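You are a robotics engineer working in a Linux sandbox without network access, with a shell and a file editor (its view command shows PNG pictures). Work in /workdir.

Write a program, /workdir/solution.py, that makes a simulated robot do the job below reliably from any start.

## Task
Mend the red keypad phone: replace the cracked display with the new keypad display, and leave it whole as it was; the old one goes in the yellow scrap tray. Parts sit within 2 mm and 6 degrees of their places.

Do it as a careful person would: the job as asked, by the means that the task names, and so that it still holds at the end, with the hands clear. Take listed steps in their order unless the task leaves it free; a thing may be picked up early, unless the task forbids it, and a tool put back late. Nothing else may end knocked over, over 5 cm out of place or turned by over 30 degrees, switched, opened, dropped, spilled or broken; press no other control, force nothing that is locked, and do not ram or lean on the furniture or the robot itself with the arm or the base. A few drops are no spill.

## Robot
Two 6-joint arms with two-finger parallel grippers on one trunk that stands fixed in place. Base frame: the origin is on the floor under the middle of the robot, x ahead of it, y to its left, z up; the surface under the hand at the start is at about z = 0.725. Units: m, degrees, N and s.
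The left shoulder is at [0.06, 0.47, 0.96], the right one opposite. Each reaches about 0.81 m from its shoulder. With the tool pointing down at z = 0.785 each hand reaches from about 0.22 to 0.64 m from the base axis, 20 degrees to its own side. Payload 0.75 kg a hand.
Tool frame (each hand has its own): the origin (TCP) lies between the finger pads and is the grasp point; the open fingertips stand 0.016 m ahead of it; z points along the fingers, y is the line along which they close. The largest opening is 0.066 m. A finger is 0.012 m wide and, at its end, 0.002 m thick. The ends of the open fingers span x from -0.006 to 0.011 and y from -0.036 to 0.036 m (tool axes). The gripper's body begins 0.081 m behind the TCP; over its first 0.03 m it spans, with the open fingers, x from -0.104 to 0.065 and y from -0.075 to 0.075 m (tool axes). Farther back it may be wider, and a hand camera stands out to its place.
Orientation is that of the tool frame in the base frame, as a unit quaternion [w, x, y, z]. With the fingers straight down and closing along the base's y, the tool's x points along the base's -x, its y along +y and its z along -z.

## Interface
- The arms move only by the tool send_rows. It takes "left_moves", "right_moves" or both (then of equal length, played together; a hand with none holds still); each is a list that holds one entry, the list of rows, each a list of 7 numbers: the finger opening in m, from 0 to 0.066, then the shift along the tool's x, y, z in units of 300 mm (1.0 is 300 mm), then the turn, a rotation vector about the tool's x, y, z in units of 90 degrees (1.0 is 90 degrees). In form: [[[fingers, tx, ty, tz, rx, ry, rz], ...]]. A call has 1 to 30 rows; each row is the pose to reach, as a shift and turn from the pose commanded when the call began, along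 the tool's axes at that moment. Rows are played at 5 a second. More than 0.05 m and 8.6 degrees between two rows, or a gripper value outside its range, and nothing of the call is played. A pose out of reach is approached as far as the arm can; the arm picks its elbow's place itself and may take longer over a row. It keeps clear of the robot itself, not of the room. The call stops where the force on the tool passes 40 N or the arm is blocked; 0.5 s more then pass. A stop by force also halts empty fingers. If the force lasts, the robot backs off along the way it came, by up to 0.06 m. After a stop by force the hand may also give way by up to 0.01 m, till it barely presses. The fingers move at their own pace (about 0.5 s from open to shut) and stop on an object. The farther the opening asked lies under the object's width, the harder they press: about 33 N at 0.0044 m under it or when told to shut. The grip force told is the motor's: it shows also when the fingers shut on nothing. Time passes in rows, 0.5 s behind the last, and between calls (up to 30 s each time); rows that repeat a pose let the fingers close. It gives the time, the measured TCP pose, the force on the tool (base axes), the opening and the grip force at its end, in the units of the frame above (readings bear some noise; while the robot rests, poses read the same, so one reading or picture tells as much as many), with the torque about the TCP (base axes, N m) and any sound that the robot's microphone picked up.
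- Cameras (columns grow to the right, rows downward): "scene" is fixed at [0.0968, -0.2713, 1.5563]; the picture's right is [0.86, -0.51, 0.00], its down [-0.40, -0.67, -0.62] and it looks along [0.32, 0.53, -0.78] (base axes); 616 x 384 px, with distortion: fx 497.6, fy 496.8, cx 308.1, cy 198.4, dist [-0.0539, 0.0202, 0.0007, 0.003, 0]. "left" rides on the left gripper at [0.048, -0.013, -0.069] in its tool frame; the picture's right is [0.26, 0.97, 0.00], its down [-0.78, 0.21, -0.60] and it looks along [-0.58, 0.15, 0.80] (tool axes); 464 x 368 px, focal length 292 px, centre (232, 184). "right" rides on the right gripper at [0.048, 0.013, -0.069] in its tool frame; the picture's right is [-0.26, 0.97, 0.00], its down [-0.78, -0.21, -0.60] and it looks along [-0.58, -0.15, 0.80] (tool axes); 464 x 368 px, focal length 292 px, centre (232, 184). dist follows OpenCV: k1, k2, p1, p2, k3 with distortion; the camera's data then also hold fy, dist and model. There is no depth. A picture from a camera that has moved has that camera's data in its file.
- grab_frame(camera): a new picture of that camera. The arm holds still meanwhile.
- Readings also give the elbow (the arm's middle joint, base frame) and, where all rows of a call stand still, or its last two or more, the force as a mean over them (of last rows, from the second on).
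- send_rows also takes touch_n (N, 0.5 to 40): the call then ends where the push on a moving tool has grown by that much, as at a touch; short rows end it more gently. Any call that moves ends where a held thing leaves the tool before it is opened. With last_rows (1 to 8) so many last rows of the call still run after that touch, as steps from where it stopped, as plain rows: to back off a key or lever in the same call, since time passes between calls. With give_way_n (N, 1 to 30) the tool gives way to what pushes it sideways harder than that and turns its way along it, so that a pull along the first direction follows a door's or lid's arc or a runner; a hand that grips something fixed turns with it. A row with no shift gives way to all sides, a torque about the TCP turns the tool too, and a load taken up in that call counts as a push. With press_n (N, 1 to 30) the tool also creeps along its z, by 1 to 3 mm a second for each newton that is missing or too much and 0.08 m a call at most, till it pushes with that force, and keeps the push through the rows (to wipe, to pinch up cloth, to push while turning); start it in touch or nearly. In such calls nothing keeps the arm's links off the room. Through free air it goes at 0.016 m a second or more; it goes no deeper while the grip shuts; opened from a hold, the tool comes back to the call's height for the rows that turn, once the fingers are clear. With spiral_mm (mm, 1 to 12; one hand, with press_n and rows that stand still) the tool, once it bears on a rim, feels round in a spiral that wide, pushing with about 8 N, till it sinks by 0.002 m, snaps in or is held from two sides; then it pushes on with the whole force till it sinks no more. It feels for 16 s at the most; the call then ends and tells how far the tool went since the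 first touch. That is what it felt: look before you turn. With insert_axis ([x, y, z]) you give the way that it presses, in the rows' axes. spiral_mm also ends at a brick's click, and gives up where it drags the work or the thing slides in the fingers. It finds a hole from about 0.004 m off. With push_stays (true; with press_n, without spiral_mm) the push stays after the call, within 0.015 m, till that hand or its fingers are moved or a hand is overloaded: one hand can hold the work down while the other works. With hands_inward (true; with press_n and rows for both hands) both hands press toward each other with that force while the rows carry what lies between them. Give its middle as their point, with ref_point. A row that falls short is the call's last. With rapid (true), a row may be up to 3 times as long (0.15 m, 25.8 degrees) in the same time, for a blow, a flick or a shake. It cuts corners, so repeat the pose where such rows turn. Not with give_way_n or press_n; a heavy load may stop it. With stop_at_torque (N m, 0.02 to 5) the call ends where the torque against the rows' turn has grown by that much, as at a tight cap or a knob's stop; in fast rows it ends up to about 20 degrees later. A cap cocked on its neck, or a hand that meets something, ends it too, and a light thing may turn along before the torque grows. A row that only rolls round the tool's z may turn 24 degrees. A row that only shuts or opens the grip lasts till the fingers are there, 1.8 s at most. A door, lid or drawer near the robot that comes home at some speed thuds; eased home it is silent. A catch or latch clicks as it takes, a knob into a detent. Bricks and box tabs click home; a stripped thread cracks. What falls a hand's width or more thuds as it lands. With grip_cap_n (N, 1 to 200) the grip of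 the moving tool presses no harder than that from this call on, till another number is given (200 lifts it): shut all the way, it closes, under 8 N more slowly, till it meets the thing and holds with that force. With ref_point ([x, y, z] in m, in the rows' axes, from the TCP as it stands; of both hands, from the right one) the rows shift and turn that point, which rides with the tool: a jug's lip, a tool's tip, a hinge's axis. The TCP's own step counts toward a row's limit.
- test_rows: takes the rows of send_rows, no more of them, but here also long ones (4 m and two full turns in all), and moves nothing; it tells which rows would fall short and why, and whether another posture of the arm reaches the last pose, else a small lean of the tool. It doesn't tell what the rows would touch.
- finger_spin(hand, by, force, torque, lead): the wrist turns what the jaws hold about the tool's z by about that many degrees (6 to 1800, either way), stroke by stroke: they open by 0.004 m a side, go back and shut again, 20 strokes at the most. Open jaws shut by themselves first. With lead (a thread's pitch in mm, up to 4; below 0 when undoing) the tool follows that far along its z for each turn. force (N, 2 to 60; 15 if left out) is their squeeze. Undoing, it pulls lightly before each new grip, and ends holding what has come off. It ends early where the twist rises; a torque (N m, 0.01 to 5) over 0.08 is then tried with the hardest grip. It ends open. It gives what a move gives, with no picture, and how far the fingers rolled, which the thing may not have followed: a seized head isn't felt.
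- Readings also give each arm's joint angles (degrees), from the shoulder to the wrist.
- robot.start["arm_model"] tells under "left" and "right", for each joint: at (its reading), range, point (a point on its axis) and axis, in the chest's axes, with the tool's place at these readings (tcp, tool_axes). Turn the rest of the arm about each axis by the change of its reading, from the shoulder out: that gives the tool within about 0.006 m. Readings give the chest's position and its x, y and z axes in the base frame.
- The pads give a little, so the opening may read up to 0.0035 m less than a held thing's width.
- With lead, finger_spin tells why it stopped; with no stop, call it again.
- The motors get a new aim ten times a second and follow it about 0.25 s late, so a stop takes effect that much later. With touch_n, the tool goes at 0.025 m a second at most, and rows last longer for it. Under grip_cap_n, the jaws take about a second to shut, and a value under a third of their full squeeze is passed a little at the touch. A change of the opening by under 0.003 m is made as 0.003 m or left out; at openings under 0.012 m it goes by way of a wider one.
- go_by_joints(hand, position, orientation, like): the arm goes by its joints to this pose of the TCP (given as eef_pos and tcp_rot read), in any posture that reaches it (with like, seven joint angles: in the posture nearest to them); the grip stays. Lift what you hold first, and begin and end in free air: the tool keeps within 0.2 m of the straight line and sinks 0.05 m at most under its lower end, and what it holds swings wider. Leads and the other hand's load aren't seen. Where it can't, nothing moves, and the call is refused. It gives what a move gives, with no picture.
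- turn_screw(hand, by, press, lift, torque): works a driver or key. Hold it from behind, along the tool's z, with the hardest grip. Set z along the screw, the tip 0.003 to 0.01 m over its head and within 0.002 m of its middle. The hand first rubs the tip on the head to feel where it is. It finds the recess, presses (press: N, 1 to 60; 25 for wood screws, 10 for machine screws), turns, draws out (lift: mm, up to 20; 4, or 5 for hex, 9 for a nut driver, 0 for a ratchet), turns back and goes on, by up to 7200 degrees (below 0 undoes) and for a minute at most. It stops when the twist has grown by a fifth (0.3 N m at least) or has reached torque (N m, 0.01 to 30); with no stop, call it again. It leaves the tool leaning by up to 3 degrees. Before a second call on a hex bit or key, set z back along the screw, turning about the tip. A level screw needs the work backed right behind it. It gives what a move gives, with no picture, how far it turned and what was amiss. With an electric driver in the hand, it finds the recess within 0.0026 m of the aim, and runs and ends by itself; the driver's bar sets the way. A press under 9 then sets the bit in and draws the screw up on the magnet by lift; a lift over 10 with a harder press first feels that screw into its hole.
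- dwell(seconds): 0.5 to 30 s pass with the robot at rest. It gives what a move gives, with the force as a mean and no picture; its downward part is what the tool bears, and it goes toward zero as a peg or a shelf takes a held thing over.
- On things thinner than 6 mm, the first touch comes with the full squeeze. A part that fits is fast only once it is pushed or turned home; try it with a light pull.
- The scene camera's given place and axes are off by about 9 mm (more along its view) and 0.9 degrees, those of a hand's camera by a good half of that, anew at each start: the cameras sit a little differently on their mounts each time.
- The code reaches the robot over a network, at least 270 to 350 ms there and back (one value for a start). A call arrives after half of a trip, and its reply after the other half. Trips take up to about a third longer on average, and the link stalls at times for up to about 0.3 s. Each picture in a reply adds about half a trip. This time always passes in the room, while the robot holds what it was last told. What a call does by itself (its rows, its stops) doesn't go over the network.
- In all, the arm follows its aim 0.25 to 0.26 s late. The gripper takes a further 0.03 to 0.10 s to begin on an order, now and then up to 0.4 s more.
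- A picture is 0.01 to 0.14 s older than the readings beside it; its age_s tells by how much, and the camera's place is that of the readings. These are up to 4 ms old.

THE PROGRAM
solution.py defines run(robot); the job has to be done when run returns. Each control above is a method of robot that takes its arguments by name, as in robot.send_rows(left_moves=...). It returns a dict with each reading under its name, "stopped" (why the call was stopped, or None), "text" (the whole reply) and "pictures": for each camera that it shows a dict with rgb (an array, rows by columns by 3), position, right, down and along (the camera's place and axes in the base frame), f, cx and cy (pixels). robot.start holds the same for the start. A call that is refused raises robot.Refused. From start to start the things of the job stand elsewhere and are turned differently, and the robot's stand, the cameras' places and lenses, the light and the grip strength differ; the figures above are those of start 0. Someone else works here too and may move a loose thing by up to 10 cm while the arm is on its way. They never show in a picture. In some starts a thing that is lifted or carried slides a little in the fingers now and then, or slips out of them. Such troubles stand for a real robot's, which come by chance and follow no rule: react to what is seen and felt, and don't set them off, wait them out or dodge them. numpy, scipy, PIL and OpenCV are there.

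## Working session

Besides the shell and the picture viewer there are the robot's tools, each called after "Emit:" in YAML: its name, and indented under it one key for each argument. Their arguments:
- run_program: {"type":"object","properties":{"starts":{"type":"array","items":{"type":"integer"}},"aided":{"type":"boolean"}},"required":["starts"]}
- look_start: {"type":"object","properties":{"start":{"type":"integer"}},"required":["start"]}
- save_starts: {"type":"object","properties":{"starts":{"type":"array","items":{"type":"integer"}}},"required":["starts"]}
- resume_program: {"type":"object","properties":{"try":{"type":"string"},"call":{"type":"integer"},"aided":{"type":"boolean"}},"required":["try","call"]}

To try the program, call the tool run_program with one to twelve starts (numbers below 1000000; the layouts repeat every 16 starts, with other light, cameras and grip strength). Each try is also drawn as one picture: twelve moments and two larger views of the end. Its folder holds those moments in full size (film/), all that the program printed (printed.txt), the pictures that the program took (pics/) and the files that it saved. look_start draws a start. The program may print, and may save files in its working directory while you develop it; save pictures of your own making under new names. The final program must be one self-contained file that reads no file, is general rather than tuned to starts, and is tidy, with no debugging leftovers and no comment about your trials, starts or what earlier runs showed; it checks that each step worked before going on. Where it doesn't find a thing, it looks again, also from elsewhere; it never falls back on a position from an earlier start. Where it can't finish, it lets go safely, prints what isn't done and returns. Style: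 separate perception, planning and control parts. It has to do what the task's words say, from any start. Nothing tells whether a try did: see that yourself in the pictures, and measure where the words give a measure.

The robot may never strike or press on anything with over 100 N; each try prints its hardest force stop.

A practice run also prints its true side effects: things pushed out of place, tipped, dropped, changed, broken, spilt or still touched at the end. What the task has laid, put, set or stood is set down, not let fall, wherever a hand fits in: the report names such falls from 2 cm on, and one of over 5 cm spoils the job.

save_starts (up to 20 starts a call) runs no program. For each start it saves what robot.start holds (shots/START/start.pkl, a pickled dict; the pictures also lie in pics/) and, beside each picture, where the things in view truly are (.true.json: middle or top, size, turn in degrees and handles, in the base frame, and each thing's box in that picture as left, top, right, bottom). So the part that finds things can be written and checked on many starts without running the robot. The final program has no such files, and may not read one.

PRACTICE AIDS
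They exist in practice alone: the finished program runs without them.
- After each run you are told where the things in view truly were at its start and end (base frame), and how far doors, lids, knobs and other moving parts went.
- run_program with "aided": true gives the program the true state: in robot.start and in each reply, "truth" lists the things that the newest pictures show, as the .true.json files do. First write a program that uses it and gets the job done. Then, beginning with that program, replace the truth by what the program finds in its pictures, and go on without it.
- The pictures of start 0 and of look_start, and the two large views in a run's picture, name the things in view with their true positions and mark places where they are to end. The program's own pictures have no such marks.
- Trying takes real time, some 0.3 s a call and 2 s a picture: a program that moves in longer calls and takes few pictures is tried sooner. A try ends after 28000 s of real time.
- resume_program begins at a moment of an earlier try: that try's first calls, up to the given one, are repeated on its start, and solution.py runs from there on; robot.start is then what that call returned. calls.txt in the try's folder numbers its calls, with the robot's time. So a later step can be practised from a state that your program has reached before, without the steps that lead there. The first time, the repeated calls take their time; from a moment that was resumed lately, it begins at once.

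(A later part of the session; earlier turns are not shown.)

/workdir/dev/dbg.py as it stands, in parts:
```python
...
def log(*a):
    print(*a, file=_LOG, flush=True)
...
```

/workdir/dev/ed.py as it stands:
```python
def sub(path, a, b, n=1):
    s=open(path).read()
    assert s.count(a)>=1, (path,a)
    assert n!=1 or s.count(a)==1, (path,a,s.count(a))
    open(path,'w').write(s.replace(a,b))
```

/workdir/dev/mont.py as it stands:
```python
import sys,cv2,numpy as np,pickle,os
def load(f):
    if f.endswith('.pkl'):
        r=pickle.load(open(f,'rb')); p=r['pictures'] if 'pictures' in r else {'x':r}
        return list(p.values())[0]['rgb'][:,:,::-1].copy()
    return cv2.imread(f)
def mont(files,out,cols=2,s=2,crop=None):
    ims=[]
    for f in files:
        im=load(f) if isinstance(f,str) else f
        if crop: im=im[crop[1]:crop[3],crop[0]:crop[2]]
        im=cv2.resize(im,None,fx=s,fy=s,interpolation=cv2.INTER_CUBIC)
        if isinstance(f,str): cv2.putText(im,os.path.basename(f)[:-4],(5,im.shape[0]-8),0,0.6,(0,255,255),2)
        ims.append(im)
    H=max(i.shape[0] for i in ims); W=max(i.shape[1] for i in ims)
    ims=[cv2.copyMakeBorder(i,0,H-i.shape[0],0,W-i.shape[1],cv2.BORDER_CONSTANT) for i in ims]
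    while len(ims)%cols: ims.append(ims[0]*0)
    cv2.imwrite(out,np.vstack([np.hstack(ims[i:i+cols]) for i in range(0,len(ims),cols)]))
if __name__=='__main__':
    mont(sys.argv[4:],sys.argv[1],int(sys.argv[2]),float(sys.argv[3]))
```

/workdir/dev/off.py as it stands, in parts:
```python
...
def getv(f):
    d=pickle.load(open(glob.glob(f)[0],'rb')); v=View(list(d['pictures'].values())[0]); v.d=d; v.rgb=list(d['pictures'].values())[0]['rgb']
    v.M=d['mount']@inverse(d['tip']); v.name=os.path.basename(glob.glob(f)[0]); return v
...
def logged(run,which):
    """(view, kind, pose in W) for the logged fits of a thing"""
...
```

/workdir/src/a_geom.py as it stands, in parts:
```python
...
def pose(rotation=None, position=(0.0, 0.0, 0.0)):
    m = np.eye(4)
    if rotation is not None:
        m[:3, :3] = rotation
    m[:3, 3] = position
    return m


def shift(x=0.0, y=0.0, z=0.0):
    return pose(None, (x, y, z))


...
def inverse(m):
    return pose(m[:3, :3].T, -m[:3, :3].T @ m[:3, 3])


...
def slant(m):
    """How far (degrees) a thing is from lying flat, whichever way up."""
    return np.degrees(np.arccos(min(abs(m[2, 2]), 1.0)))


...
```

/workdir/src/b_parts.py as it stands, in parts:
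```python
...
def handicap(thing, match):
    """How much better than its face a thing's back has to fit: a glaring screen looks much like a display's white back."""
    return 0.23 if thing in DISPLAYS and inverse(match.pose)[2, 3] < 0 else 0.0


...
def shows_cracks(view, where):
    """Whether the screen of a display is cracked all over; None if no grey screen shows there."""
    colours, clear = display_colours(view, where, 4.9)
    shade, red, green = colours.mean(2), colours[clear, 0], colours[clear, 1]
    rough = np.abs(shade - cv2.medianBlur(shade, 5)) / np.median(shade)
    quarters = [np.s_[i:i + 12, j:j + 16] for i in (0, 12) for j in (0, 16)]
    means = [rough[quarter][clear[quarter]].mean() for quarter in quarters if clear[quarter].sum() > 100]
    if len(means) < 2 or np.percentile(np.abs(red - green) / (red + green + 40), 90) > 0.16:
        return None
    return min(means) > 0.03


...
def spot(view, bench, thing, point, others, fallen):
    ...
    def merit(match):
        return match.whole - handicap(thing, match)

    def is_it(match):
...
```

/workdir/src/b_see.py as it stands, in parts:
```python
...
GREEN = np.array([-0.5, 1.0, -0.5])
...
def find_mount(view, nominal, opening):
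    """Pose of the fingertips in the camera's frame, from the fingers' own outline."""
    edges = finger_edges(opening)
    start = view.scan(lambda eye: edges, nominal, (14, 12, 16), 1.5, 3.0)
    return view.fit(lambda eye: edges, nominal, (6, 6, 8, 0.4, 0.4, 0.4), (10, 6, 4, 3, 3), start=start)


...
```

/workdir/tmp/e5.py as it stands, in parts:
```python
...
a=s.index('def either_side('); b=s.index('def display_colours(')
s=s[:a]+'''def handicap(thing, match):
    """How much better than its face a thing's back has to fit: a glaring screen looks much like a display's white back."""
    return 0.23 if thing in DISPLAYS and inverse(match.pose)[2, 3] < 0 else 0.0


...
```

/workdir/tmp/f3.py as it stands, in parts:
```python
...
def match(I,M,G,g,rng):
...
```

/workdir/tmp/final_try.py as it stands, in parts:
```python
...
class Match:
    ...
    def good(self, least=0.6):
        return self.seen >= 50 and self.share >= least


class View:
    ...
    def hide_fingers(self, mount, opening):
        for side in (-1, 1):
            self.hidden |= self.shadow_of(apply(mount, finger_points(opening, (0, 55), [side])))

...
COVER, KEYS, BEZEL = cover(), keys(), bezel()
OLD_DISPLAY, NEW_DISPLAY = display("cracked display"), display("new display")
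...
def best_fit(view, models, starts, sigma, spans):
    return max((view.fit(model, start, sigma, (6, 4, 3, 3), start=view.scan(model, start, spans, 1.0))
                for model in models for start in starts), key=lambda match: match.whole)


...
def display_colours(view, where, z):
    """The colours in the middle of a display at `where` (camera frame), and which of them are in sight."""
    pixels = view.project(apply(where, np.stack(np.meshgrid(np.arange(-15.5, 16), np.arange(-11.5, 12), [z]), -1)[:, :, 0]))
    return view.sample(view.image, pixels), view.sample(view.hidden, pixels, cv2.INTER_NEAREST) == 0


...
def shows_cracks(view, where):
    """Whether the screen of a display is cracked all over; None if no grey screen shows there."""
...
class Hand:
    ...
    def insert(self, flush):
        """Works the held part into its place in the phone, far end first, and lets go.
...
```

```bash
cd /workdir && sed -n 1,22p runs/083_start221/log.txt | cut -c1-200; grep -n "keypad  at\|keypad at" runs/083_start221/log.txt | head; grep -h "spot.*new display" runs/083_*/log.txt | cut -c1-140
```

```text
STEP 0 survey scrap tray call 0 t 0.0
   scene 0.91 [418. -56. 727.   0.   0.   0.]
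USE right
        JUMP [ 18.34  -9.95 113.45   0.01  76.54  18.29] 1
        JUMP [  55.25   33.97   73.02  -18.51   62.53 -117.7 ] 1
        travel [-1.04  1.12  1.26  0.13  0.19 -0.09]
   mount [-2.64  0.98  4.46  0.1   0.32 -0.21] 0.99 115 [0.14 0.08 0.25 0.27 0.27 0.19]
   bench [-3.06 21.57 -0.47  0.97  2.55 -1.89] 1.00 675 [11, 22, 112, 112, 180, 180, 416, 416, 673, 673]
        travel [ 0.88 -0.28 -0.58  0.21  0.07 -0.17]
   spot v003 scrap tray edges False 3 (array([ -91., -126.,   -1.,    3.,   -2.,  -89.]), '1.00 1.00')
   TRUE yellow scrap tray [ -89. -126.   11.] yaw -89.0 tilt 0
STEP 1 survey new display call 7 t 11.8
        travel [ 0.78 -0.28 -0.38  0.21  0.07 -0.17]
   spot v004 new display edges False 1 (array([ -1., -95.,   9.,   0.,   1.,  -0.]), '0.78 0.78')
   spot v004 new display plain_edges False 1 (array([ -1., -95.,   9.,   0.,   1.,  -0.]), '0.78 0.78')
   spot v004 new display edges True 8 (array([ -2., -94.,   7.,  18.,   5.,   0.]), '0.79 0.79')
   spot v004 new display plain_edges True 8 (array([ -2., -94.,   7.,  18.,   5.,   0.]), '0.79 0.79')
   TRUE new keypad display [ -3. -95.   9.] yaw 0.0 tilt 0
STEP 2 take_off cover call 9 t 14.1
PLAN parking cover right pinch 0 lean 9 z 3.3 op 66 [  30. -152.    0.] cost 18.6 spare [60, 60, 55, 145] clear [93, 93, 96, 126] swing [49, 49, 49, 34]
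        travel [-1.19 -0.47 -0.5  -0.09  0.16  0.12]
    v005 cover off [ 0.03 -0.2   0.21  0.16 -0.07  0.03] 0.99 243 / 1.00 112 dpred [-2.18 -0.33 -0.39]
60:    v015 keypad  at [ 71.53 -77.01  44.15   0.58  -0.43  -0.27] 0.94 134
65:    v016 keypad  at [ 70.16 -77.84   1.11  -0.43  -0.09  -0.24] 0.96 175
215:    v057 keypad  at [ 69.62 -77.54   1.    -0.45  -0.23  -0.31] 0.98 180
216:    v058 keypad  at [ 69.71 -77.65   0.79  -0.53  -0.33  -0.27] 0.96 175
218:    v059 keypad  at [ 69.76 -77.53   1.05  -0.66  -0.26  -0.22] 0.96 176
221:    v060 keypad  at [ 68.78 -78.04   0.95  -0.58  -0.03  -0.25] 0.96 175
224:    v061 keypad  at [ 70.52 -76.07  13.97  -0.33  -0.49  -0.06] 0.97 139
   spot v004 new display edges False 2 None
   spot v004 new display plain_edges False 4 None
   spot v004 new display edges True 18 None
   spot v004 new display plain_edges True 29 None
   spot v005 new display edges False 0 None
   spot v005 new display plain_edges False 0 None
   spot v005 new display edges True 0 None
   spot v005 new display plain_edges True 0 None
   spot v006 new display edges False 0 None
   spot v006 new display plain_edges False 0 None
   spot v006 new display edges True 0 None
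   spot v006 new display plain_edges True 0 None
   spot v007 new display edges False 0 None
   spot v007 new display plain_edges False 0 None
   spot v007 new display edges True 0 None
   spot v007 new display plain_edges True 0 None
   spot v008 new display edges False 1 (array([  4., -93.,   8.,  -0.,   1.,  -0.]), '0.73 0.73')
   spot v008 new display plain_edges False 2 (array([  4., -93.,   8.,  -0.,   1.,  -0.]), '0.73 0.73')
   spot v008 new display edges True 8 (array([  4., -93.,   8.,  -0.,   1.,  -0.]), '0.73 0.73')
   spot v008 new display plain_edges True 12 (array([  4., -93.,   8.,  -0.,   1.,  -0.]), '0.73 0.73')
   spot v004 new display edges False 2 (array([ -5., -96.,   7.,  -0.,   1.,  -0.]), '0.92 0.91')
   spot v004 new display edges False 2 (array([  4., -96.,   8.,   0.,   0.,  -0.]), '1.00 1.00')
   spot v004 new display edges False 2 (array([  1., -95.,   7.,  -0.,   0.,  -0.]), '1.00 0.88')
   spot v004 new display edges False 2 (array([  3., -95.,   8.,   0.,   1.,   0.]), '0.94 0.94')
   spot v004 new display edges False 1 (array([  3., -95.,   7.,   0.,   1.,   0.]), '0.84 0.84')
   spot v004 new display edges False 2 (array([  4., -96.,   9.,  -0.,   0.,   0.]), '1.00 1.00')
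   spot v004 new display edges False 2 (array([ -0., -95.,   8.,  -0.,   0.,  -0.]), '1.00 1.00')
   spot v004 new display edges False 2 (array([ -1., -96.,   8.,  -1.,   1.,   0.]), '0.91 0.91')
   spot v004 new display edges False 1 (array([ -1., -95.,   9.,   0.,   1.,  -0.]), '0.78 0.78')
   spot v004 new display plain_edges False 1 (array([ -1., -95.,   9.,   0.,   1.,  -0.]), '0.78 0.78')
   spot v004 new display edges True 8 (array([ -2., -94.,   7.,  18.,   5.,   0.]), '0.79 0.79')
   spot v004 new display plain_edges True 8 (array([ -2., -94.,   7.,  18.,   5.,   0.]), '0.79 0.79')
   spot v032 new display edges False 5 (array([ -0., -95.,   8.,  -0.,   1.,   0.]), '1.00 1.00')
   spot v004 new display edges False 2 (array([  3., -95.,   7.,   0.,   0.,  -0.]), '1.00 1.00')
   spot v004 new display edges False 2 (array([  3., -95.,   9.,  -0.,   0.,  -0.]), '1.00 1.00')
```

```bash
cd /workdir && sed -n 1,48p runs/083_start212/log.txt | cut -c1-160 | grep -v "edges True\|plain_edges False"; python3 dev/mont.py tmp/m.png 3 0.9 runs/083_start212/v004.jpg runs/083_start212/v008.jpg runs/083_start221/v004.jpg
```

```text
STEP 0 survey scrap tray call 0 t 0.0
   scene 0.91 [294.  44. 727.   0.   0.   0.]
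USE left
        JUMP [ 18.35  -9.96 113.45   0.02  76.54  18.3 ] 1
        JUMP [  69.07   24.98   88.35  -21.47   61.02 -101.41] 1
        travel [-0.11 -0.74  0.28  0.23  0.08  0.04]
   mount [12.35 -8.23 -4.76  0.12  0.29  0.25] 0.94 98 [0.12 0.07 0.19 0.26 0.3  0.15]
   bench [ 21.51 -37.42   3.38  -1.45  -1.28  -1.78] 0.96 520 [14, 16, 129, 134, 154, 195, 274, 275, 500, 500]
        travel [ 0.51 -0.67  0.32  0.27  0.07 -0.13]
   spot v003 scrap tray edges False 2 (array([  16., -186.,   -2.,    3.,    0.,    9.]), '0.98 0.67')
   TRUE yellow scrap tray [  12. -186.   11.] yaw 9.0 tilt 0
STEP 1 survey new display call 7 t 11.0
        travel [ 0.54 -1.33 -1.02 -0.29 -0.04  0.11]
   spot v004 new display edges False 2 None
   TRUE new keypad display [ -3. -95.   9.] yaw 0.0 tilt 0
        travel [ 0.65 -0.4  -0.16 -0.24 -0.26  0.2 ]
   spot v005 new display edges False 0 None
   TRUE new keypad display [ -3. -95.   9.] yaw 0.0 tilt 0
        travel [-0.65 -2.24  0.38 -0.1   0.05 -0.42]
   spot v006 new display edges False 0 None
   TRUE new keypad display [ -3. -95.   9.] yaw 0.0 tilt 0
        travel [-0.16  0.97 -0.53  0.27 -0.06  0.14]
   spot v007 new display edges False 0 None
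   TRUE new keypad display [ -3. -95.   9.] yaw 0.0 tilt 0
        travel [ 2.87  2.06 -1.36  0.16  0.14  0.48]
   spot v008 new display edges False 1 (array([  4., -93.,   8.,  -0.,   1.,  -0.]), '0.73 0.73')
   TRUE new keypad display [ -3. -95.   9.] yaw 0.0 tilt 0
STEP 2 take_off cover call 17 t 52.2
PLAN parking cover left pinch 0 lean 0 z 2.5 op 66 [ 20. 143.   0.] cost 9.2 spare [89, 89, 85, 193] clear [15, 15, 18, 13] swing [59, 59, 59, 47]
        travel [ 1.21 -0.3   0.91 -0.18 -0.16 -0.05]
    v009 cover off [ 0.26  0.17  0.3  -0.29  0.08  0.04] 0.86 187 / 1.00 106 dpred [-1.67 -0.87  0.37]
        settle 0 [-0.4   1.15  0.08  0.21  0.04  0.08]
    v010 cover off [ 0.27  0.01  0.23 -0.12  0.24 -0.  ] 0.87 193 / 1.00 100 dpred [ 0.73 -1.53  0.09]
```

View /workdir/tmp/m.png

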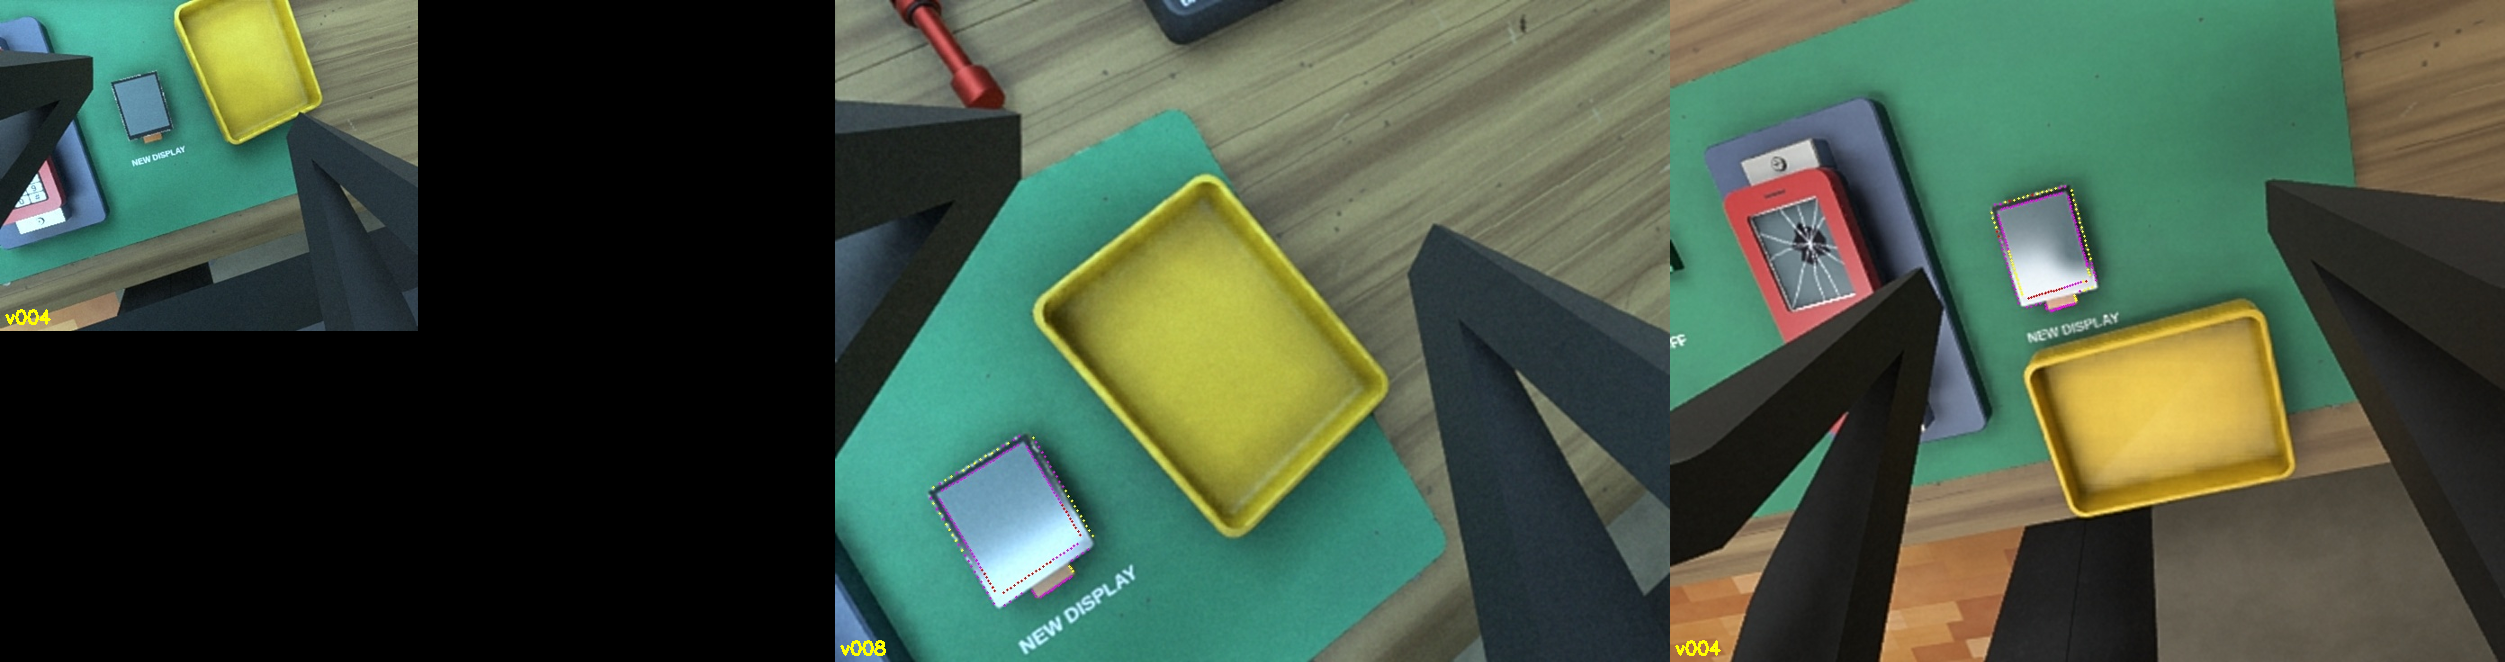

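```bash
cd /workdir && cat dev/off.py; cat dev/build.sh; sed -n 1,140p dev/dbg.py 2>/dev/null | cut -c1-190; ls dev tmp | tr '\n' ' '
```

```text
import os,sys,glob
os.chdir('/workdir/tmp')
for f in ('../src/a_geom.py','../src/b_see.py','../src/b_parts.py','../dev/dbg.py'): exec(open(f).read())
os.chdir('/workdir')
def getv(f):
    d=pickle.load(open(glob.glob(f)[0],'rb')); v=View(list(d['pictures'].values())[0]); v.d=d; v.rgb=list(d['pictures'].values())[0]['rgb']
    v.M=d['mount']@inverse(d['tip']); v.name=os.path.basename(glob.glob(f)[0]); return v
def rect(v,z,x0,x1,y0,y1,s=8,M=None,d=10,gain=1):
    M=v.M if M is None else M
    xs=np.arange(x1,x0,-1/s); ys=np.arange(y1,y0,-1/s)
    X,Y=np.meshgrid(xs,ys,indexing='ij'); uv=v.project(apply(M,np.stack([X,Y,X*0+z],-1)))
    im=cv2.remap(v.rgb[:,:,::-1],uv[...,0].astype(np.float32),uv[...,1].astype(np.float32),cv2.INTER_CUBIC)
    im=np.clip(im*float(gain),0,255).astype(np.uint8)
    for x in range(int(np.ceil(x0/d))*d,int(x1)+1,d):
        r=int(round((x1-x)*s)); cv2.line(im,(0,r),(10,r),(255,255,0),1); cv2.putText(im,str(x),(12,r+4),0,0.4,(255,255,0),1)
        for y in range(int(np.ceil(y0/d))*d,int(y1)+1,d): cv2.circle(im,(int(round((y1-y)*s)),r),1,(255,0,255),-1)
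    for y in range(int(np.ceil(y0/d))*d,int(y1)+1,d):
        u=int(round((y1-y)*s)); cv2.line(im,(u,0),(u,10),(255,255,0),1); cv2.putText(im,str(y),(u-10,22),0,0.4,(255,255,0),1)
    return im
def tile(ims,cols,out='tmp/m.png'):
    H=max(i.shape[0] for i in ims); W=max(i.shape[1] for i in ims)
    ims=[cv2.copyMakeBorder(i,0,H-i.shape[0],0,W-i.shape[1],cv2.BORDER_CONSTANT) for i in ims]
    while len(ims)%cols: ims.append(ims[0]*0)
    cv2.imwrite(out,np.vstack([np.hstack(ims[i:i+cols]) for i in range(0,len(ims),cols)]))
import re
KEY={'cover':'COVER','keypad':'KEYS','bezel':'BEZEL','cracked':'OLD_DISPLAY','new':'NEW_DISPLAY','scrap':'TRAY'}
def logged(run,which):
    """(view, kind, pose in W) for the logged fits of a thing"""
    for l in open(run+'/log.txt'):
        m=re.match(r'\s+(v\d+) (\w+).*? (off|at) \[(.*?)\] ([\d.]+)',l)
        if not m or m.group(2)!=which: continue
        th=globals()[KEY[which]]; W=to_pose(np.array(m.group(4).split(),float))
        if m.group(3)=='off': W=th.seat@W
        v=getv(run+'/'+m.group(1)+'.pkl'); v.hide_fingers(v.d['mount'],v.d['opening'])
        yield v,('held' if v.d['held'] else 'rest')+'-'+m.group(3),W
#!/bin/sh
cd /workdir; cat src/a_geom.py src/b_see.py src/b_parts.py src/b_plan.py src/c_arm.py src/c_hand.py src/d_job.py dev/dbg.py dev/dbg2.py $1 > solution.py; python3 -m py_compile solution.py

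import pickle, time, os
np.set_printoptions(precision=2, suppress=True, linewidth=170)
_LOG = open('log.txt','a')
def log(*a):
    print(*a, file=_LOG, flush=True)
def truth(r, name):
    for t in r.get('truth',[]):
        if t['name']==name: return t
def extra(r):
    return [l for l in r['text'].split('\n') if not l.startswith(('stops so far','left_','right_','left joints','right joints','chest','time_s'))]
def overlay(view, fits=None, s=2):
    im=cv2.resize(view.rgb[:,:,::-1],None,fx=s,fy=s,interpolation=cv2.INTER_CUBIC)
    for edges,m,seen,found,miss in fits or view.fits[-1:]:
        for p,a,b,c in zip(view.project(apply(m,edges.points)),seen,found,miss):
            col=(255,0,0) if not a else (0,0,255) if not b else (0,255,255) if abs(c)>.9 else (255,0,255)
            cv2.circle(im,tuple(np.round((p*s+(s-1)/2)*8).astype(int).tolist()),8,col,-1,shift=3)
    return im
import io, types
class _P(pickle.Pickler):
    def persistent_id(s,o):
        if type(o).__name__=='Robot': return 'ROBOT'
        for k in ('COVER','KEYS','BEZEL','OLD_DISPLAY','NEW_DISPLAY','TRAY'):
            if o is globals().get(k): return 'G:'+k
        if isinstance(o,(type,types.FunctionType)) and globals().get(o.__name__) is o and o.__module__ not in ('builtins',) and not o.__module__.startswith(('numpy','scipy')): return 'G:'+o.
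def freeze(o,path):
    with open(path,'wb') as f: _P(f).dump(o)
def thaw(path,robot=None):
    class U(pickle.Unpickler):
        def persistent_load(s,i): return robot if i=='ROBOT' else globals()[i[2:]]
    return U(open(path,'rb')).load()
dev: base.py build.sh dbg.py dbg2.py e1.py e10.py e11.py e12.py e13.py e14.py e15.py e16.py e17.py e18.py e19.py e2.py e20.py e21.py e3.py e30.py e31.py e4.py e40.py e41.py e42.py e43.py e5.py e6.py e7.py e8.py e9.py ed.py final.sh geo.py grasps.py grasps2.py kin.py last.sh m0.py m1.py m2.py m_drop.py m_flip.py mont.py off.py plot.py res.sh rig.py settles.py sum.sh unused.py vis.py  tmp: __pycache__ a.png b1.py b2.py ba1.py bz1.py c1.py e1.py e2.py e3.py e4.py e5.py e6.py ed1.py ed2.py ed3.py f1.py f2.py f3.py final.py final_try.py g1.py j1.py j2.py j3.py k.py k2.py k3.py log.txt m.png m0.png m1.png m2.png m_flip.py m_res.py m_x.py p1.py p2.py p3.py p4.py pl.py pl2.py pl3.py pl4.py pl4_0.txt pl4_1.txt pl4_10.txt pl4_12.txt pl4_2.txt pl4_4.txt pl4_6.txt pl4_9.txt pl5.py poses3.pkl q1.py q2.py q3.py r1.py s1.py sag1.py sag2.py sag3.py slides.py t1.py t10.py t11.py t2.py t3.py t4.py t5.py t6.py t7.py t8.py t9.py tab.py v.txt 
```

```bash
cd /workdir && cat > tmp/cr1.py <<'E'
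exec(open('/workdir/dev/off.py').read())
rows=[]
def feats(v,m):
    colours,clear=display_colours(v,m,4.9)
    shade=colours.mean(2); med=np.median(shade)
    rough=np.abs(shade-cv2.medianBlur(shade,5))
    qs=[np.s_[i:i+12,j:j+16] for i in (0,12) for j in (0,16)]
    means=[rough[q][clear[q]].mean() for q in qs if clear[q].sum()>100]
    if len(means)<2: return None
    g=v.image.mean(2); grain=np.median(np.abs(g-cv2.medianBlur(g,5))[v.hidden==0]); gm=np.abs(g-cv2.medianBlur(g,5))
    grain2=np.percentile(gm[v.hidden==0],60)
    p90=[np.percentile(rough[q][clear[q]],92) for q in qs if clear[q].sum()>100]
    return min(means),min(p90),med,grain,grain2,np.linalg.norm(m[:3,3]),shows_cracks(v,m)
for run in sorted(glob.glob('runs/0[5678]*')):
    if not os.path.exists(run+'/log.txt') or not run[5:8] in ('058','063','075','080','081','083'): continue
    for which,th in (('new',NEW_DISPLAY),('cracked',OLD_DISPLAY)):
        try:
            for k,(v,kind,W) in enumerate(logged(run,which)):
                if kind.startswith('rest') and W[2,2]>0 and k%3==0:
                    f=feats(v,v.M@W)
                    if f: rows.append((run[5:],v.name,which,'near',*f))
        except Exception as e: pass
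    # distant looks of the survey
    for n in ('v002','v003','v004'):
        if not os.path.exists(f'{run}/{n}.pkl'): continue
        v=getv(f'{run}/{n}.pkl')
        if v.d.get('tip') is None: continue
        v.hide_fingers(v.d['mount'],v.d['opening'])
        if n!='v002':
            mt=best_fit(v,[NEW_DISPLAY.edges],[v.M@shift(0,-95,8)],(5,5,6,2,2,5),(10,10,0))
            if mt.good(.7):
                f=feats(v,mt.pose)
                if f: rows.append((run[5:],n,'new','far',*f))
        mt=best_fit(v,[COVER.edges],[v.M@COVER.seat],(5,5,6,2,2,5),(10,10,0))
        if mt.good(.7):
            f=feats(v,mt.pose@inverse(COVER.seat)@OLD_DISPLAY.seat)
            if f: rows.append((run[5:],n,'cracked','far',*f))
pickle.dump(rows,open('tmp/cr.pkl','wb'))
for which in ('new','cracked'):
  for d in ('near','far'):
    r=[x for x in rows if x[2]==which and x[3]==d]; a=np.array([x[4:10] for x in r])
    print(which,d,len(r),'verdicts',{k:sum(x[10]==k for x in r) for k in (True,False,None)})
    for name,val in (('mean/med',a[:,0]/a[:,2]),('p92/med',a[:,1]/a[:,2]),('mean',a[:,0]),('p92',a[:,1]),('mean/grain',a[:,0]/(a[:,4]+.3)),('grain',a[:,4])):
        print('   ',name,np.round(np.percentile(val,[0,2,10,50,90,98,100]),3).tolist())
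for x in rows:
    if (x[2]=='new')!=(x[10]==False): print(x[:4],np.round(x[4:10],2),x[10])
E
time python3 tmp/cr1.py
```

```text
new near 146 verdicts {True: np.int64(0), False: np.int64(146), None: 0}
    mean/med [0.002, 0.003, 0.003, 0.006, 0.01, 0.013, 0.016]
    p92/med [0.006, 0.007, 0.008, 0.015, 0.024, 0.029, 0.039]
    mean [0.252, 0.274, 0.359, 0.566, 0.914, 1.077, 1.214]
    p92 [0.626, 0.716, 0.866, 1.335, 2.175, 2.476, 2.766]
    mean/grain [0.363, 0.425, 0.507, 0.681, 0.825, 0.903, 1.142]
    grain [0.264, 0.286, 0.344, 0.529, 0.931, 1.053, 1.221]
new far 124 verdicts {True: np.int64(0), False: np.int64(122), None: 2}
    mean/med [0.001, 0.001, 0.002, 0.003, 0.006, 0.007, 0.007]
    p92/med [0.002, 0.003, 0.004, 0.008, 0.013, 0.015, 0.017]
    mean [0.107, 0.139, 0.222, 0.412, 0.694, 0.807, 0.837]
    p92 [0.352, 0.482, 0.542, 1.026, 1.615, 1.824, 1.872]
    mean/grain [0.175, 0.215, 0.315, 0.473, 0.608, 0.644, 0.673]
    grain [0.295, 0.298, 0.353, 0.552, 0.881, 1.024, 1.041]
cracked near 96 verdicts {True: np.int64(96), False: np.int64(0), None: 0}
    mean/med [0.037, 0.052, 0.066, 0.083, 0.099, 0.103, 0.114]
    p92/med [0.11, 0.175, 0.309, 0.42, 0.495, 0.525, 0.534]
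    mean [4.349, 5.688, 6.884, 8.085, 9.586, 10.008, 10.705]
    p92 [13.046, 16.792, 31.936, 40.337, 49.225, 51.434, 53.644]
    mean/grain [4.096, 4.852, 6.112, 8.733, 11.843, 13.043, 15.369]
    grain [0.318, 0.36, 0.429, 0.607, 0.99, 1.1, 1.151]
cracked far 116 verdicts {True: np.int64(116), False: np.int64(0), None: 0}
    mean/med [0.032, 0.037, 0.041, 0.06, 0.094, 0.103, 0.107]
    p92/med [0.119, 0.134, 0.161, 0.249, 0.334, 0.367, 0.386]
    mean [4.146, 4.75, 5.539, 7.482, 11.353, 12.54, 16.341]
    p92 [15.265, 17.242, 22.131, 31.765, 41.285, 43.477, 47.005]
    mean/grain [3.942, 4.614, 5.833, 8.493, 13.29, 19.515, 22.612]
    grain [0.295, 0.298, 0.366, 0.54, 0.91, 1.025, 1.041]
('083_start212', 'v003', 'new', 'far') [  0.63   1.34 132.51   0.61   0.82 221.48] None
('083_start212', 'v004', 'new', 'far') [  0.68   1.54 137.06   0.6    0.81 219.66] None
real	0m17.883s
user	0m13.306s
sys	0m1.484s
```

```bash
cd /workdir && cat > tmp/cr2.py <<'E'
exec(open('/workdir/dev/off.py').read())
rows=[]
def stat(v,m):
    colours,clear=display_colours(v,m,4.9)
    if clear.sum()<300: return None
    r,g,b=colours[clear].T
    s=(g-r)/(r+g+40); t=(g-(r+b)/2)/(g+(r+b)/2+40)
    return np.r_[np.percentile(s,[10,50,90]),np.percentile(t,[10,50,90])]
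out={}
for run in sorted(glob.glob('runs/0[5678]*')):
    if not os.path.exists(run+'/log.txt') or not run[5:8] in ('056','057','058','063','075','080','081','083'): continue
    for n in ('v003','v004'):
        if not os.path.exists(f'{run}/{n}.pkl'): continue
        v=getv(f'{run}/{n}.pkl')
        if v.d.get('tip') is None: continue
        v.hide_fingers(v.d['mount'],v.d['opening'])
        mt=best_fit(v,[NEW_DISPLAY.edges],[v.M@shift(0,-95,8)],(5,5,6,2,2,5),(10,10,0))
        if mt.good(.7): out.setdefault('new',[]).append((run[5:],stat(v,mt.pose)))
        out.setdefault('mat',[]).append((run[5:],stat(v,v.M@shift(70,-80,-4))))
        mt=best_fit(v,[COVER.edges],[v.M@COVER.seat],(5,5,6,2,2,5),(10,10,0))
        if mt.good(.7): out.setdefault('cracked',[]).append((run[5:],stat(v,mt.pose@inverse(COVER.seat)@OLD_DISPLAY.seat)))
    for which in ('new','cracked','bezel'):
        try:
            for k,(v,kind,W) in enumerate(logged(run,which)):
                if kind=='rest-at' and W[2,2]>0: out.setdefault(which+' near',[]).append((run[5:],stat(v,v.M@W)))
        except Exception as e: pass
for k,r in out.items():
    r=[x for x in r if x[1] is not None]; a=np.array([x[1] for x in r]); print(k,len(r))
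    for i,name in enumerate(('s10','s50','s90','t10','t50','t90')): print('   ',name,np.round(np.percentile(a[:,i],[0,2,10,50,90,98,100]),3).tolist())
E
python3 tmp/cr2.py
```

```text
new 148
    s10 [-0.013, -0.009, 0.003, 0.043, 0.075, 0.089, 0.162]
    s50 [0.007, 0.011, 0.035, 0.059, 0.078, 0.11, 0.166]
    s90 [0.032, 0.034, 0.047, 0.064, 0.083, 0.115, 0.171]
    t10 [-0.004, -0.003, 0.001, 0.013, 0.03, 0.034, 0.037]
    t50 [0.003, 0.004, 0.012, 0.022, 0.033, 0.036, 0.039]
    t90 [0.013, 0.014, 0.017, 0.025, 0.036, 0.039, 0.04]
mat 141
    s10 [0.214, 0.226, 0.241, 0.255, 0.271, 0.291, 0.346]
    s50 [0.22, 0.234, 0.247, 0.262, 0.277, 0.299, 0.353]
    s90 [0.227, 0.239, 0.252, 0.268, 0.283, 0.304, 0.36]
    t10 [0.161, 0.164, 0.169, 0.179, 0.187, 0.191, 0.191]
    t50 [0.166, 0.169, 0.175, 0.184, 0.193, 0.196, 0.198]
    t90 [0.171, 0.172, 0.18, 0.188, 0.196, 0.201, 0.203]
new near 344
    s10 [-0.025, 0.01, 0.03, 0.057, 0.078, 0.092, 0.109]
    s50 [0.008, 0.038, 0.044, 0.065, 0.082, 0.096, 0.112]
    s90 [0.029, 0.044, 0.051, 0.072, 0.085, 0.099, 0.116]
    t10 [-0.015, 0.003, 0.011, 0.02, 0.031, 0.033, 0.036]
    t50 [0.001, 0.013, 0.015, 0.025, 0.033, 0.036, 0.038]
    t90 [0.012, 0.014, 0.018, 0.029, 0.036, 0.04, 0.042]
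cracked near 135
    s10 [-0.036, -0.031, -0.025, -0.003, 0.01, 0.012, 0.026]
    s50 [0.008, 0.011, 0.02, 0.048, 0.067, 0.074, 0.088]
    s90 [0.027, 0.029, 0.042, 0.061, 0.079, 0.085, 0.093]
    t10 [-0.027, -0.026, -0.022, -0.007, -0.0, 0.003, 0.006]
    t50 [-0.002, 0.002, 0.009, 0.019, 0.03, 0.032, 0.035]
    t90 [0.012, 0.015, 0.017, 0.026, 0.035, 0.039, 0.039]
bezel near 477
    s10 [-0.55, -0.542, -0.36, 0.243, 0.268, 0.293, 0.348]
    s50 [-0.3, -0.013, 0.192, 0.254, 0.278, 0.303, 0.358]
    s90 [-0.005, 0.113, 0.225, 0.263, 0.286, 0.313, 0.366]
    t10 [-0.373, -0.365, -0.21, 0.174, 0.19, 0.195, 0.199]
    t50 [-0.159, -0.018, 0.138, 0.181, 0.197, 0.203, 0.206]
    t90 [0.018, 0.058, 0.17, 0.187, 0.203, 0.208, 0.292]
cracked 98
    s10 [-0.034, -0.03, -0.023, -0.004, 0.008, 0.027, 0.037]
    s50 [0.013, 0.015, 0.021, 0.042, 0.057, 0.069, 0.087]
    s90 [0.027, 0.031, 0.038, 0.061, 0.073, 0.083, 0.103]
    t10 [-0.03, -0.026, -0.022, -0.014, -0.006, -0.004, -0.0]
    t50 [0.006, 0.006, 0.008, 0.015, 0.022, 0.024, 0.026]
    t90 [0.012, 0.012, 0.015, 0.023, 0.03, 0.032, 0.033]
```

```bash
cd /workdir && grep -H "   mount" runs/0[5678]*/log.txt | sed 's/runs\/\([0-9]*\)_start\([0-9]*\).*mount *\[\(.*\)\] \([0-9.]*\) \([0-9]*\) \[.*/\2 \3 \4 \5/' | sort -n -u -k1,1 | python3 -c "
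import sys,numpy as np
a=np.array([l.split() for l in sys.stdin],float); np.set_printoptions(precision=2,suppress=True,linewidth=150)
print(len(a)); print('sd',a[:,1:].std(0)); print('mean',a[:,1:].mean(0)); print('max',a[:,1:].max(0)); print('min',a[:,1:].min(0)); print(a[np.argsort(a[:,7])[:5]])"; grep -n "   mount" runs/083_start212/log.txt; python3 dev/mont.py tmp/m.png 2 0.7 runs/083_start212/v001.jpg runs/083_start212/v009.jpg
```

```text
85
sd [4.6  3.13 5.26 0.18 0.16 0.25 0.02 4.26]
mean [  0.75  -0.28  -0.2    0.06   0.07  -0.01   0.96 108.69]
max [ 12.35   7.83  11.02   0.5    0.39   0.77   1.   115.  ]
min [-10.49  -8.23 -17.09  -0.48  -0.4   -0.62   0.87  96.  ]
[[ 40.    -1.43  -3.14  -3.45   0.05   0.05  -0.21   0.87  99.  ]
 [ 13.    -3.41  -1.59   1.11   0.15  -0.05  -0.05   0.88 102.  ]
 [106.     8.88  -7.61  -2.69   0.33   0.21  -0.05   0.9   96.  ]
 [ 25.    -7.45  -0.57   2.12  -0.2    0.03   0.14   0.91 106.  ]
 [ 14.    -7.13  -1.8    8.83   0.04  -0.    -0.07   0.92 107.  ]]
7:   mount [12.35 -8.23 -4.76  0.12  0.29  0.25] 0.94 98 [0.12 0.07 0.19 0.26 0.3  0.15]
125:   mount [ 8.51  0.43  0.77  0.07  0.17 -0.14] 0.88 98 [0.13 0.07 0.23 0.26 0.28 0.15]
```

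```bash
cd /workdir && cat dev/ed.py && python3 - <<'E'
import sys; sys.path.insert(0,'dev')
from ed import sub
sub('src/b_parts.py','''    shade, red, green = colours.mean(2), colours[clear, 0], colours[clear, 1]
    rough = np.abs(shade - cv2.medianBlur(shade, 5)) / np.median(shade)
''','''    shade = colours.mean(2)
    tinge = np.abs(colours @ GREEN) / (2 * shade + 40)
    rough = np.abs(shade - cv2.medianBlur(shade, 5)) / np.median(shade)
''')
sub('src/b_parts.py','''np.percentile(np.abs(red - green) / (red + green + 40), 90) > 0.16:
        return None
    return min(means) > 0.03''','''np.percentile(tinge[clear], 90) > 0.11:
        return None
    return min(means) > 0.024''')
sub('src/b_parts.py','''        return match.whole - handicap(thing, match)
''','''        return match.whole - handicap(thing, match) - 0.05 * (slant(inverse(bench) @ match.pose) > 8)
''')
sub('src/b_see.py','nominal, (14, 12, 16), 1.5, 3.0)','nominal, (20, 15, 24), 1.5, 3.0)')
E
python3 tmp/cr1.py | grep -v "^    "; ls shots | tr '\n' ' '
```

```text
def sub(path, a, b, n=1):
    s=open(path).read()
    assert s.count(a)>=1, (path,a)
    assert n!=1 or s.count(a)==1, (path,a,s.count(a))
    open(path,'w').write(s.replace(a,b))
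new near 146 verdicts {True: np.int64(0), False: np.int64(146), None: 0}
new far 124 verdicts {True: np.int64(0), False: np.int64(124), None: 0}
cracked near 96 verdicts {True: np.int64(96), False: np.int64(0), None: 0}
cracked far 116 verdicts {True: np.int64(116), False: np.int64(0), None: 0}
0 1 10 11 12 13 14 15 2 3 4 5 6 7 8 9 
```

Emit:
save_starts:
  starts: [300,301,302,303,304,305,306,307,308,309,310,311,312,313,314,315,316,317,318,319]

```text
shots/300: start.pkl, pics/000_scene.true.json, pics/000_right.true.json, pics/000_left.true.json
shots/301: start.pkl, pics/000_scene.true.json, pics/000_right.true.json, pics/000_left.true.json
shots/302: start.pkl, pics/000_scene.true.json, pics/000_right.true.json, pics/000_left.true.json
shots/303: start.pkl, pics/000_scene.true.json, pics/000_right.true.json, pics/000_left.true.json
shots/304: start.pkl, pics/000_scene.true.json, pics/000_right.true.json, pics/000_left.true.json
shots/305: start.pkl, pics/000_scene.true.json, pics/000_right.true.json, pics/000_left.true.json
shots/306: start.pkl, pics/000_scene.true.json, pics/000_right.true.json, pics/000_left.true.json
shots/307: start.pkl, pics/000_scene.true.json, pics/000_right.true.json, pics/000_left.true.json
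shots/308: start.pkl, pics/000_scene.true.json, pics/000_right.true.json, pics/000_left.true.json
shots/309: start.pkl, pics/000_scene.true.json, pics/000_right.true.json, pics/000_left.true.json
shots/310: start.pkl, pics/000_scene.true.json, pics/000_right.true.json, pics/000_left.true.json
shots/311: start.pkl, pics/000_scene.true.json, pics/000_right.true.json, pics/000_left.true.json
shots/312: start.pkl, pics/000_scene.true.json, pics/000_right.true.json, pics/000_left.true.json
shots/313: start.pkl, pics/000_scene.true.json, pics/000_right.true.json, pics/000_left.true.json
shots/314: start.pkl, pics/000_scene.true.json, pics/000_right.true.json, pics/000_left.true.json
shots/315: start.pkl, pics/000_scene.true.json, pics/000_right.true.json, pics/000_left.true.json
shots/316: start.pkl, pics/000_scene.true.json, pics/000_right.true.json, pics/000_left.true.json
shots/317: start.pkl, pics/000_scene.true.json, pics/000_right.true.json, pics/000_left.true.json
shots/318: start.pkl, pics/000_scene.true.json, pics/000_right.true.json, pics/000_left.true.json
shots/319: start.pkl, pics/000_scene.true.json, pics/000_right.true.json, pics/000_left.true.json
```

Emit:
save_starts:
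  starts: [320,321,322,323,324,325,326,327,328,329,330,331,332,333,334,335,336,337,338,339]

```text
shots/320: start.pkl, pics/000_scene.true.json, pics/000_right.true.json, pics/000_left.true.json
shots/321: start.pkl, pics/000_scene.true.json, pics/000_right.true.json, pics/000_left.true.json
shots/322: start.pkl, pics/000_scene.true.json, pics/000_right.true.json, pics/000_left.true.json
shots/323: start.pkl, pics/000_scene.true.json, pics/000_right.true.json, pics/000_left.true.json
shots/324: start.pkl, pics/000_scene.true.json, pics/000_right.true.json, pics/000_left.true.json
shots/325: start.pkl, pics/000_scene.true.json, pics/000_right.true.json, pics/000_left.true.json
shots/326: start.pkl, pics/000_scene.true.json, pics/000_right.true.json, pics/000_left.true.json
shots/327: start.pkl, pics/000_scene.true.json, pics/000_right.true.json, pics/000_left.true.json
shots/328: start.pkl, pics/000_scene.true.json, pics/000_right.true.json, pics/000_left.true.json
shots/329: start.pkl, pics/000_scene.true.json, pics/000_right.true.json, pics/000_left.true.json
shots/330: start.pkl, pics/000_scene.true.json, pics/000_right.true.json, pics/000_left.true.json
shots/331: start.pkl, pics/000_scene.true.json, pics/000_right.true.json, pics/000_left.true.json
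shots/332: start.pkl, pics/000_scene.true.json, pics/000_right.true.json, pics/000_left.true.json
shots/333: start.pkl, pics/000_scene.true.json, pics/000_right.true.json, pics/000_left.true.json
shots/334: start.pkl, pics/000_scene.true.json, pics/000_right.true.json, pics/000_left.true.json
shots/335: start.pkl, pics/000_scene.true.json, pics/000_right.true.json, pics/000_left.true.json
shots/336: start.pkl, pics/000_scene.true.json, pics/000_right.true.json, pics/000_left.true.json
shots/337: start.pkl, pics/000_scene.true.json, pics/000_right.true.json, pics/000_left.true.json
shots/338: start.pkl, pics/000_scene.true.json, pics/000_right.true.json, pics/000_left.true.json
shots/339: start.pkl, pics/000_scene.true.json, pics/000_right.true.json, pics/000_left.true.json
```

Emit:
save_starts:
  starts: [340,341,342,343,344,345,346,347,348,349,350,351,352,353,354,355,356,357,358,359]

```text
shots/340: start.pkl, pics/000_scene.true.json, pics/000_right.true.json, pics/000_left.true.json
shots/341: start.pkl, pics/000_scene.true.json, pics/000_right.true.json, pics/000_left.true.json
shots/342: start.pkl, pics/000_scene.true.json, pics/000_right.true.json, pics/000_left.true.json
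shots/343: start.pkl, pics/000_scene.true.json, pics/000_right.true.json, pics/000_left.true.json
shots/344: start.pkl, pics/000_scene.true.json, pics/000_right.true.json, pics/000_left.true.json
shots/345: start.pkl, pics/000_scene.true.json, pics/000_right.true.json, pics/000_left.true.json
shots/346: start.pkl, pics/000_scene.true.json, pics/000_right.true.json, pics/000_left.true.json
shots/347: start.pkl, pics/000_scene.true.json, pics/000_right.true.json, pics/000_left.true.json
shots/348: start.pkl, pics/000_scene.true.json, pics/000_right.true.json, pics/000_left.true.json
shots/349: start.pkl, pics/000_scene.true.json, pics/000_right.true.json, pics/000_left.true.json
shots/350: start.pkl, pics/000_scene.true.json, pics/000_right.true.json, pics/000_left.true.json
shots/351: start.pkl, pics/000_scene.true.json, pics/000_right.true.json, pics/000_left.true.json
shots/352: start.pkl, pics/000_scene.true.json, pics/000_right.true.json, pics/000_left.true.json
shots/353: start.pkl, pics/000_scene.true.json, pics/000_right.true.json, pics/000_left.true.json
shots/354: start.pkl, pics/000_scene.true.json, pics/000_right.true.json, pics/000_left.true.json
shots/355: start.pkl, pics/000_scene.true.json, pics/000_right.true.json, pics/000_left.true.json
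shots/356: start.pkl, pics/000_scene.true.json, pics/000_right.true.json, pics/000_left.true.json
shots/357: start.pkl, pics/000_scene.true.json, pics/000_right.true.json, pics/000_left.true.json
shots/358: start.pkl, pics/000_scene.true.json, pics/000_right.true.json, pics/000_left.true.json
shots/359: start.pkl, pics/000_scene.true.json, pics/000_right.true.json, pics/000_left.true.json
```

Emit:
save_starts:
  starts: [360,361,362,363,364,365,366,367,368,369,370,371,372,373,374,375,376,377,378,379]

```text
shots/360: start.pkl, pics/000_scene.true.json, pics/000_right.true.json, pics/000_left.true.json
shots/361: start.pkl, pics/000_scene.true.json, pics/000_right.true.json, pics/000_left.true.json
shots/362: start.pkl, pics/000_scene.true.json, pics/000_right.true.json, pics/000_left.true.json
shots/363: start.pkl, pics/000_scene.true.json, pics/000_right.true.json, pics/000_left.true.json
shots/364: start.pkl, pics/000_scene.true.json, pics/000_right.true.json, pics/000_left.true.json
shots/365: start.pkl, pics/000_scene.true.json, pics/000_right.true.json, pics/000_left.true.json
shots/366: start.pkl, pics/000_scene.true.json, pics/000_right.true.json, pics/000_left.true.json
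shots/367: start.pkl, pics/000_scene.true.json, pics/000_right.true.json, pics/000_left.true.json
shots/368: start.pkl, pics/000_scene.true.json, pics/000_right.true.json, pics/000_left.true.json
shots/369: start.pkl, pics/000_scene.true.json, pics/000_right.true.json, pics/000_left.true.json
shots/370: start.pkl, pics/000_scene.true.json, pics/000_right.true.json, pics/000_left.true.json
shots/371: start.pkl, pics/000_scene.true.json, pics/000_right.true.json, pics/000_left.true.json
shots/372: start.pkl, pics/000_scene.true.json, pics/000_right.true.json, pics/000_left.true.json
shots/373: start.pkl, pics/000_scene.true.json, pics/000_right.true.json, pics/000_left.true.json
shots/374: start.pkl, pics/000_scene.true.json, pics/000_right.true.json, pics/000_left.true.json
shots/375: start.pkl, pics/000_scene.true.json, pics/000_right.true.json, pics/000_left.true.json
shots/376: start.pkl, pics/000_scene.true.json, pics/000_right.true.json, pics/000_left.true.json
shots/377: start.pkl, pics/000_scene.true.json, pics/000_right.true.json, pics/000_left.true.json
shots/378: start.pkl, pics/000_scene.true.json, pics/000_right.true.json, pics/000_left.true.json
shots/379: start.pkl, pics/000_scene.true.json, pics/000_right.true.json, pics/000_left.true.json
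```

Emit:
save_starts:
  starts: [380,381,382,383,384,385,386,387,388,389,390,391,392,393,394,395,396,397,398,399]

```text
shots/380: start.pkl, pics/000_scene.true.json, pics/000_right.true.json, pics/000_left.true.json
shots/381: start.pkl, pics/000_scene.true.json, pics/000_right.true.json, pics/000_left.true.json
shots/382: start.pkl, pics/000_scene.true.json, pics/000_right.true.json, pics/000_left.true.json
shots/383: start.pkl, pics/000_scene.true.json, pics/000_right.true.json, pics/000_left.true.json
shots/384: start.pkl, pics/000_scene.true.json, pics/000_right.true.json, pics/000_left.true.json
shots/385: start.pkl, pics/000_scene.true.json, pics/000_right.true.json, pics/000_left.true.json
shots/386: start.pkl, pics/000_scene.true.json, pics/000_right.true.json, pics/000_left.true.json
shots/387: start.pkl, pics/000_scene.true.json, pics/000_right.true.json, pics/000_left.true.json
shots/388: start.pkl, pics/000_scene.true.json, pics/000_right.true.json, pics/000_left.true.json
shots/389: start.pkl, pics/000_scene.true.json, pics/000_right.true.json, pics/000_left.true.json
shots/390: start.pkl, pics/000_scene.true.json, pics/000_right.true.json, pics/000_left.true.json
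shots/391: start.pkl, pics/000_scene.true.json, pics/000_right.true.json, pics/000_left.true.json
shots/392: start.pkl, pics/000_scene.true.json, pics/000_right.true.json, pics/000_left.true.json
shots/393: start.pkl, pics/000_scene.true.json, pics/000_right.true.json, pics/000_left.true.json
shots/394: start.pkl, pics/000_scene.true.json, pics/000_right.true.json, pics/000_left.true.json
shots/395: start.pkl, pics/000_scene.true.json, pics/000_right.true.json, pics/000_left.true.json
shots/396: start.pkl, pics/000_scene.true.json, pics/000_right.true.json, pics/000_left.true.json
shots/397: start.pkl, pics/000_scene.true.json, pics/000_right.true.json, pics/000_left.true.json
shots/398: start.pkl, pics/000_scene.true.json, pics/000_right.true.json, pics/000_left.true.json
shots/399: start.pkl, pics/000_scene.true.json, pics/000_right.true.json, pics/000_left.true.json
```

Emit:
save_starts:
  starts: [400,401,402,403,404,405,406,407,408,409,410,411,412,413,414,415,416,417,418,419]

```text
shots/400: start.pkl, pics/000_scene.true.json, pics/000_right.true.json, pics/000_left.true.json
shots/401: start.pkl, pics/000_scene.true.json, pics/000_right.true.json, pics/000_left.true.json
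shots/402: start.pkl, pics/000_scene.true.json, pics/000_right.true.json, pics/000_left.true.json
shots/403: start.pkl, pics/000_scene.true.json, pics/000_right.true.json, pics/000_left.true.json
shots/404: start.pkl, pics/000_scene.true.json, pics/000_right.true.json, pics/000_left.true.json
shots/405: start.pkl, pics/000_scene.true.json, pics/000_right.true.json, pics/000_left.true.json
shots/406: start.pkl, pics/000_scene.true.json, pics/000_right.true.json, pics/000_left.true.json
shots/407: start.pkl, pics/000_scene.true.json, pics/000_right.true.json, pics/000_left.true.json
shots/408: start.pkl, pics/000_scene.true.json, pics/000_right.true.json, pics/000_left.true.json
shots/409: start.pkl, pics/000_scene.true.json, pics/000_right.true.json, pics/000_left.true.json
shots/410: start.pkl, pics/000_scene.true.json, pics/000_right.true.json, pics/000_left.true.json
shots/411: start.pkl, pics/000_scene.true.json, pics/000_right.true.json, pics/000_left.true.json
shots/412: start.pkl, pics/000_scene.true.json, pics/000_right.true.json, pics/000_left.true.json
shots/413: start.pkl, pics/000_scene.true.json, pics/000_right.true.json, pics/000_left.true.json
shots/414: start.pkl, pics/000_scene.true.json, pics/000_right.true.json, pics/000_left.true.json
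shots/415: start.pkl, pics/000_scene.true.json, pics/000_right.true.json, pics/000_left.true.json
shots/416: start.pkl, pics/000_scene.true.json, pics/000_right.true.json, pics/000_left.true.json
shots/417: start.pkl, pics/000_scene.true.json, pics/000_right.true.json, pics/000_left.true.json
shots/418: start.pkl, pics/000_scene.true.json, pics/000_right.true.json, pics/000_left.true.json
shots/419: start.pkl, pics/000_scene.true.json, pics/000_right.true.json, pics/000_left.true.json
```

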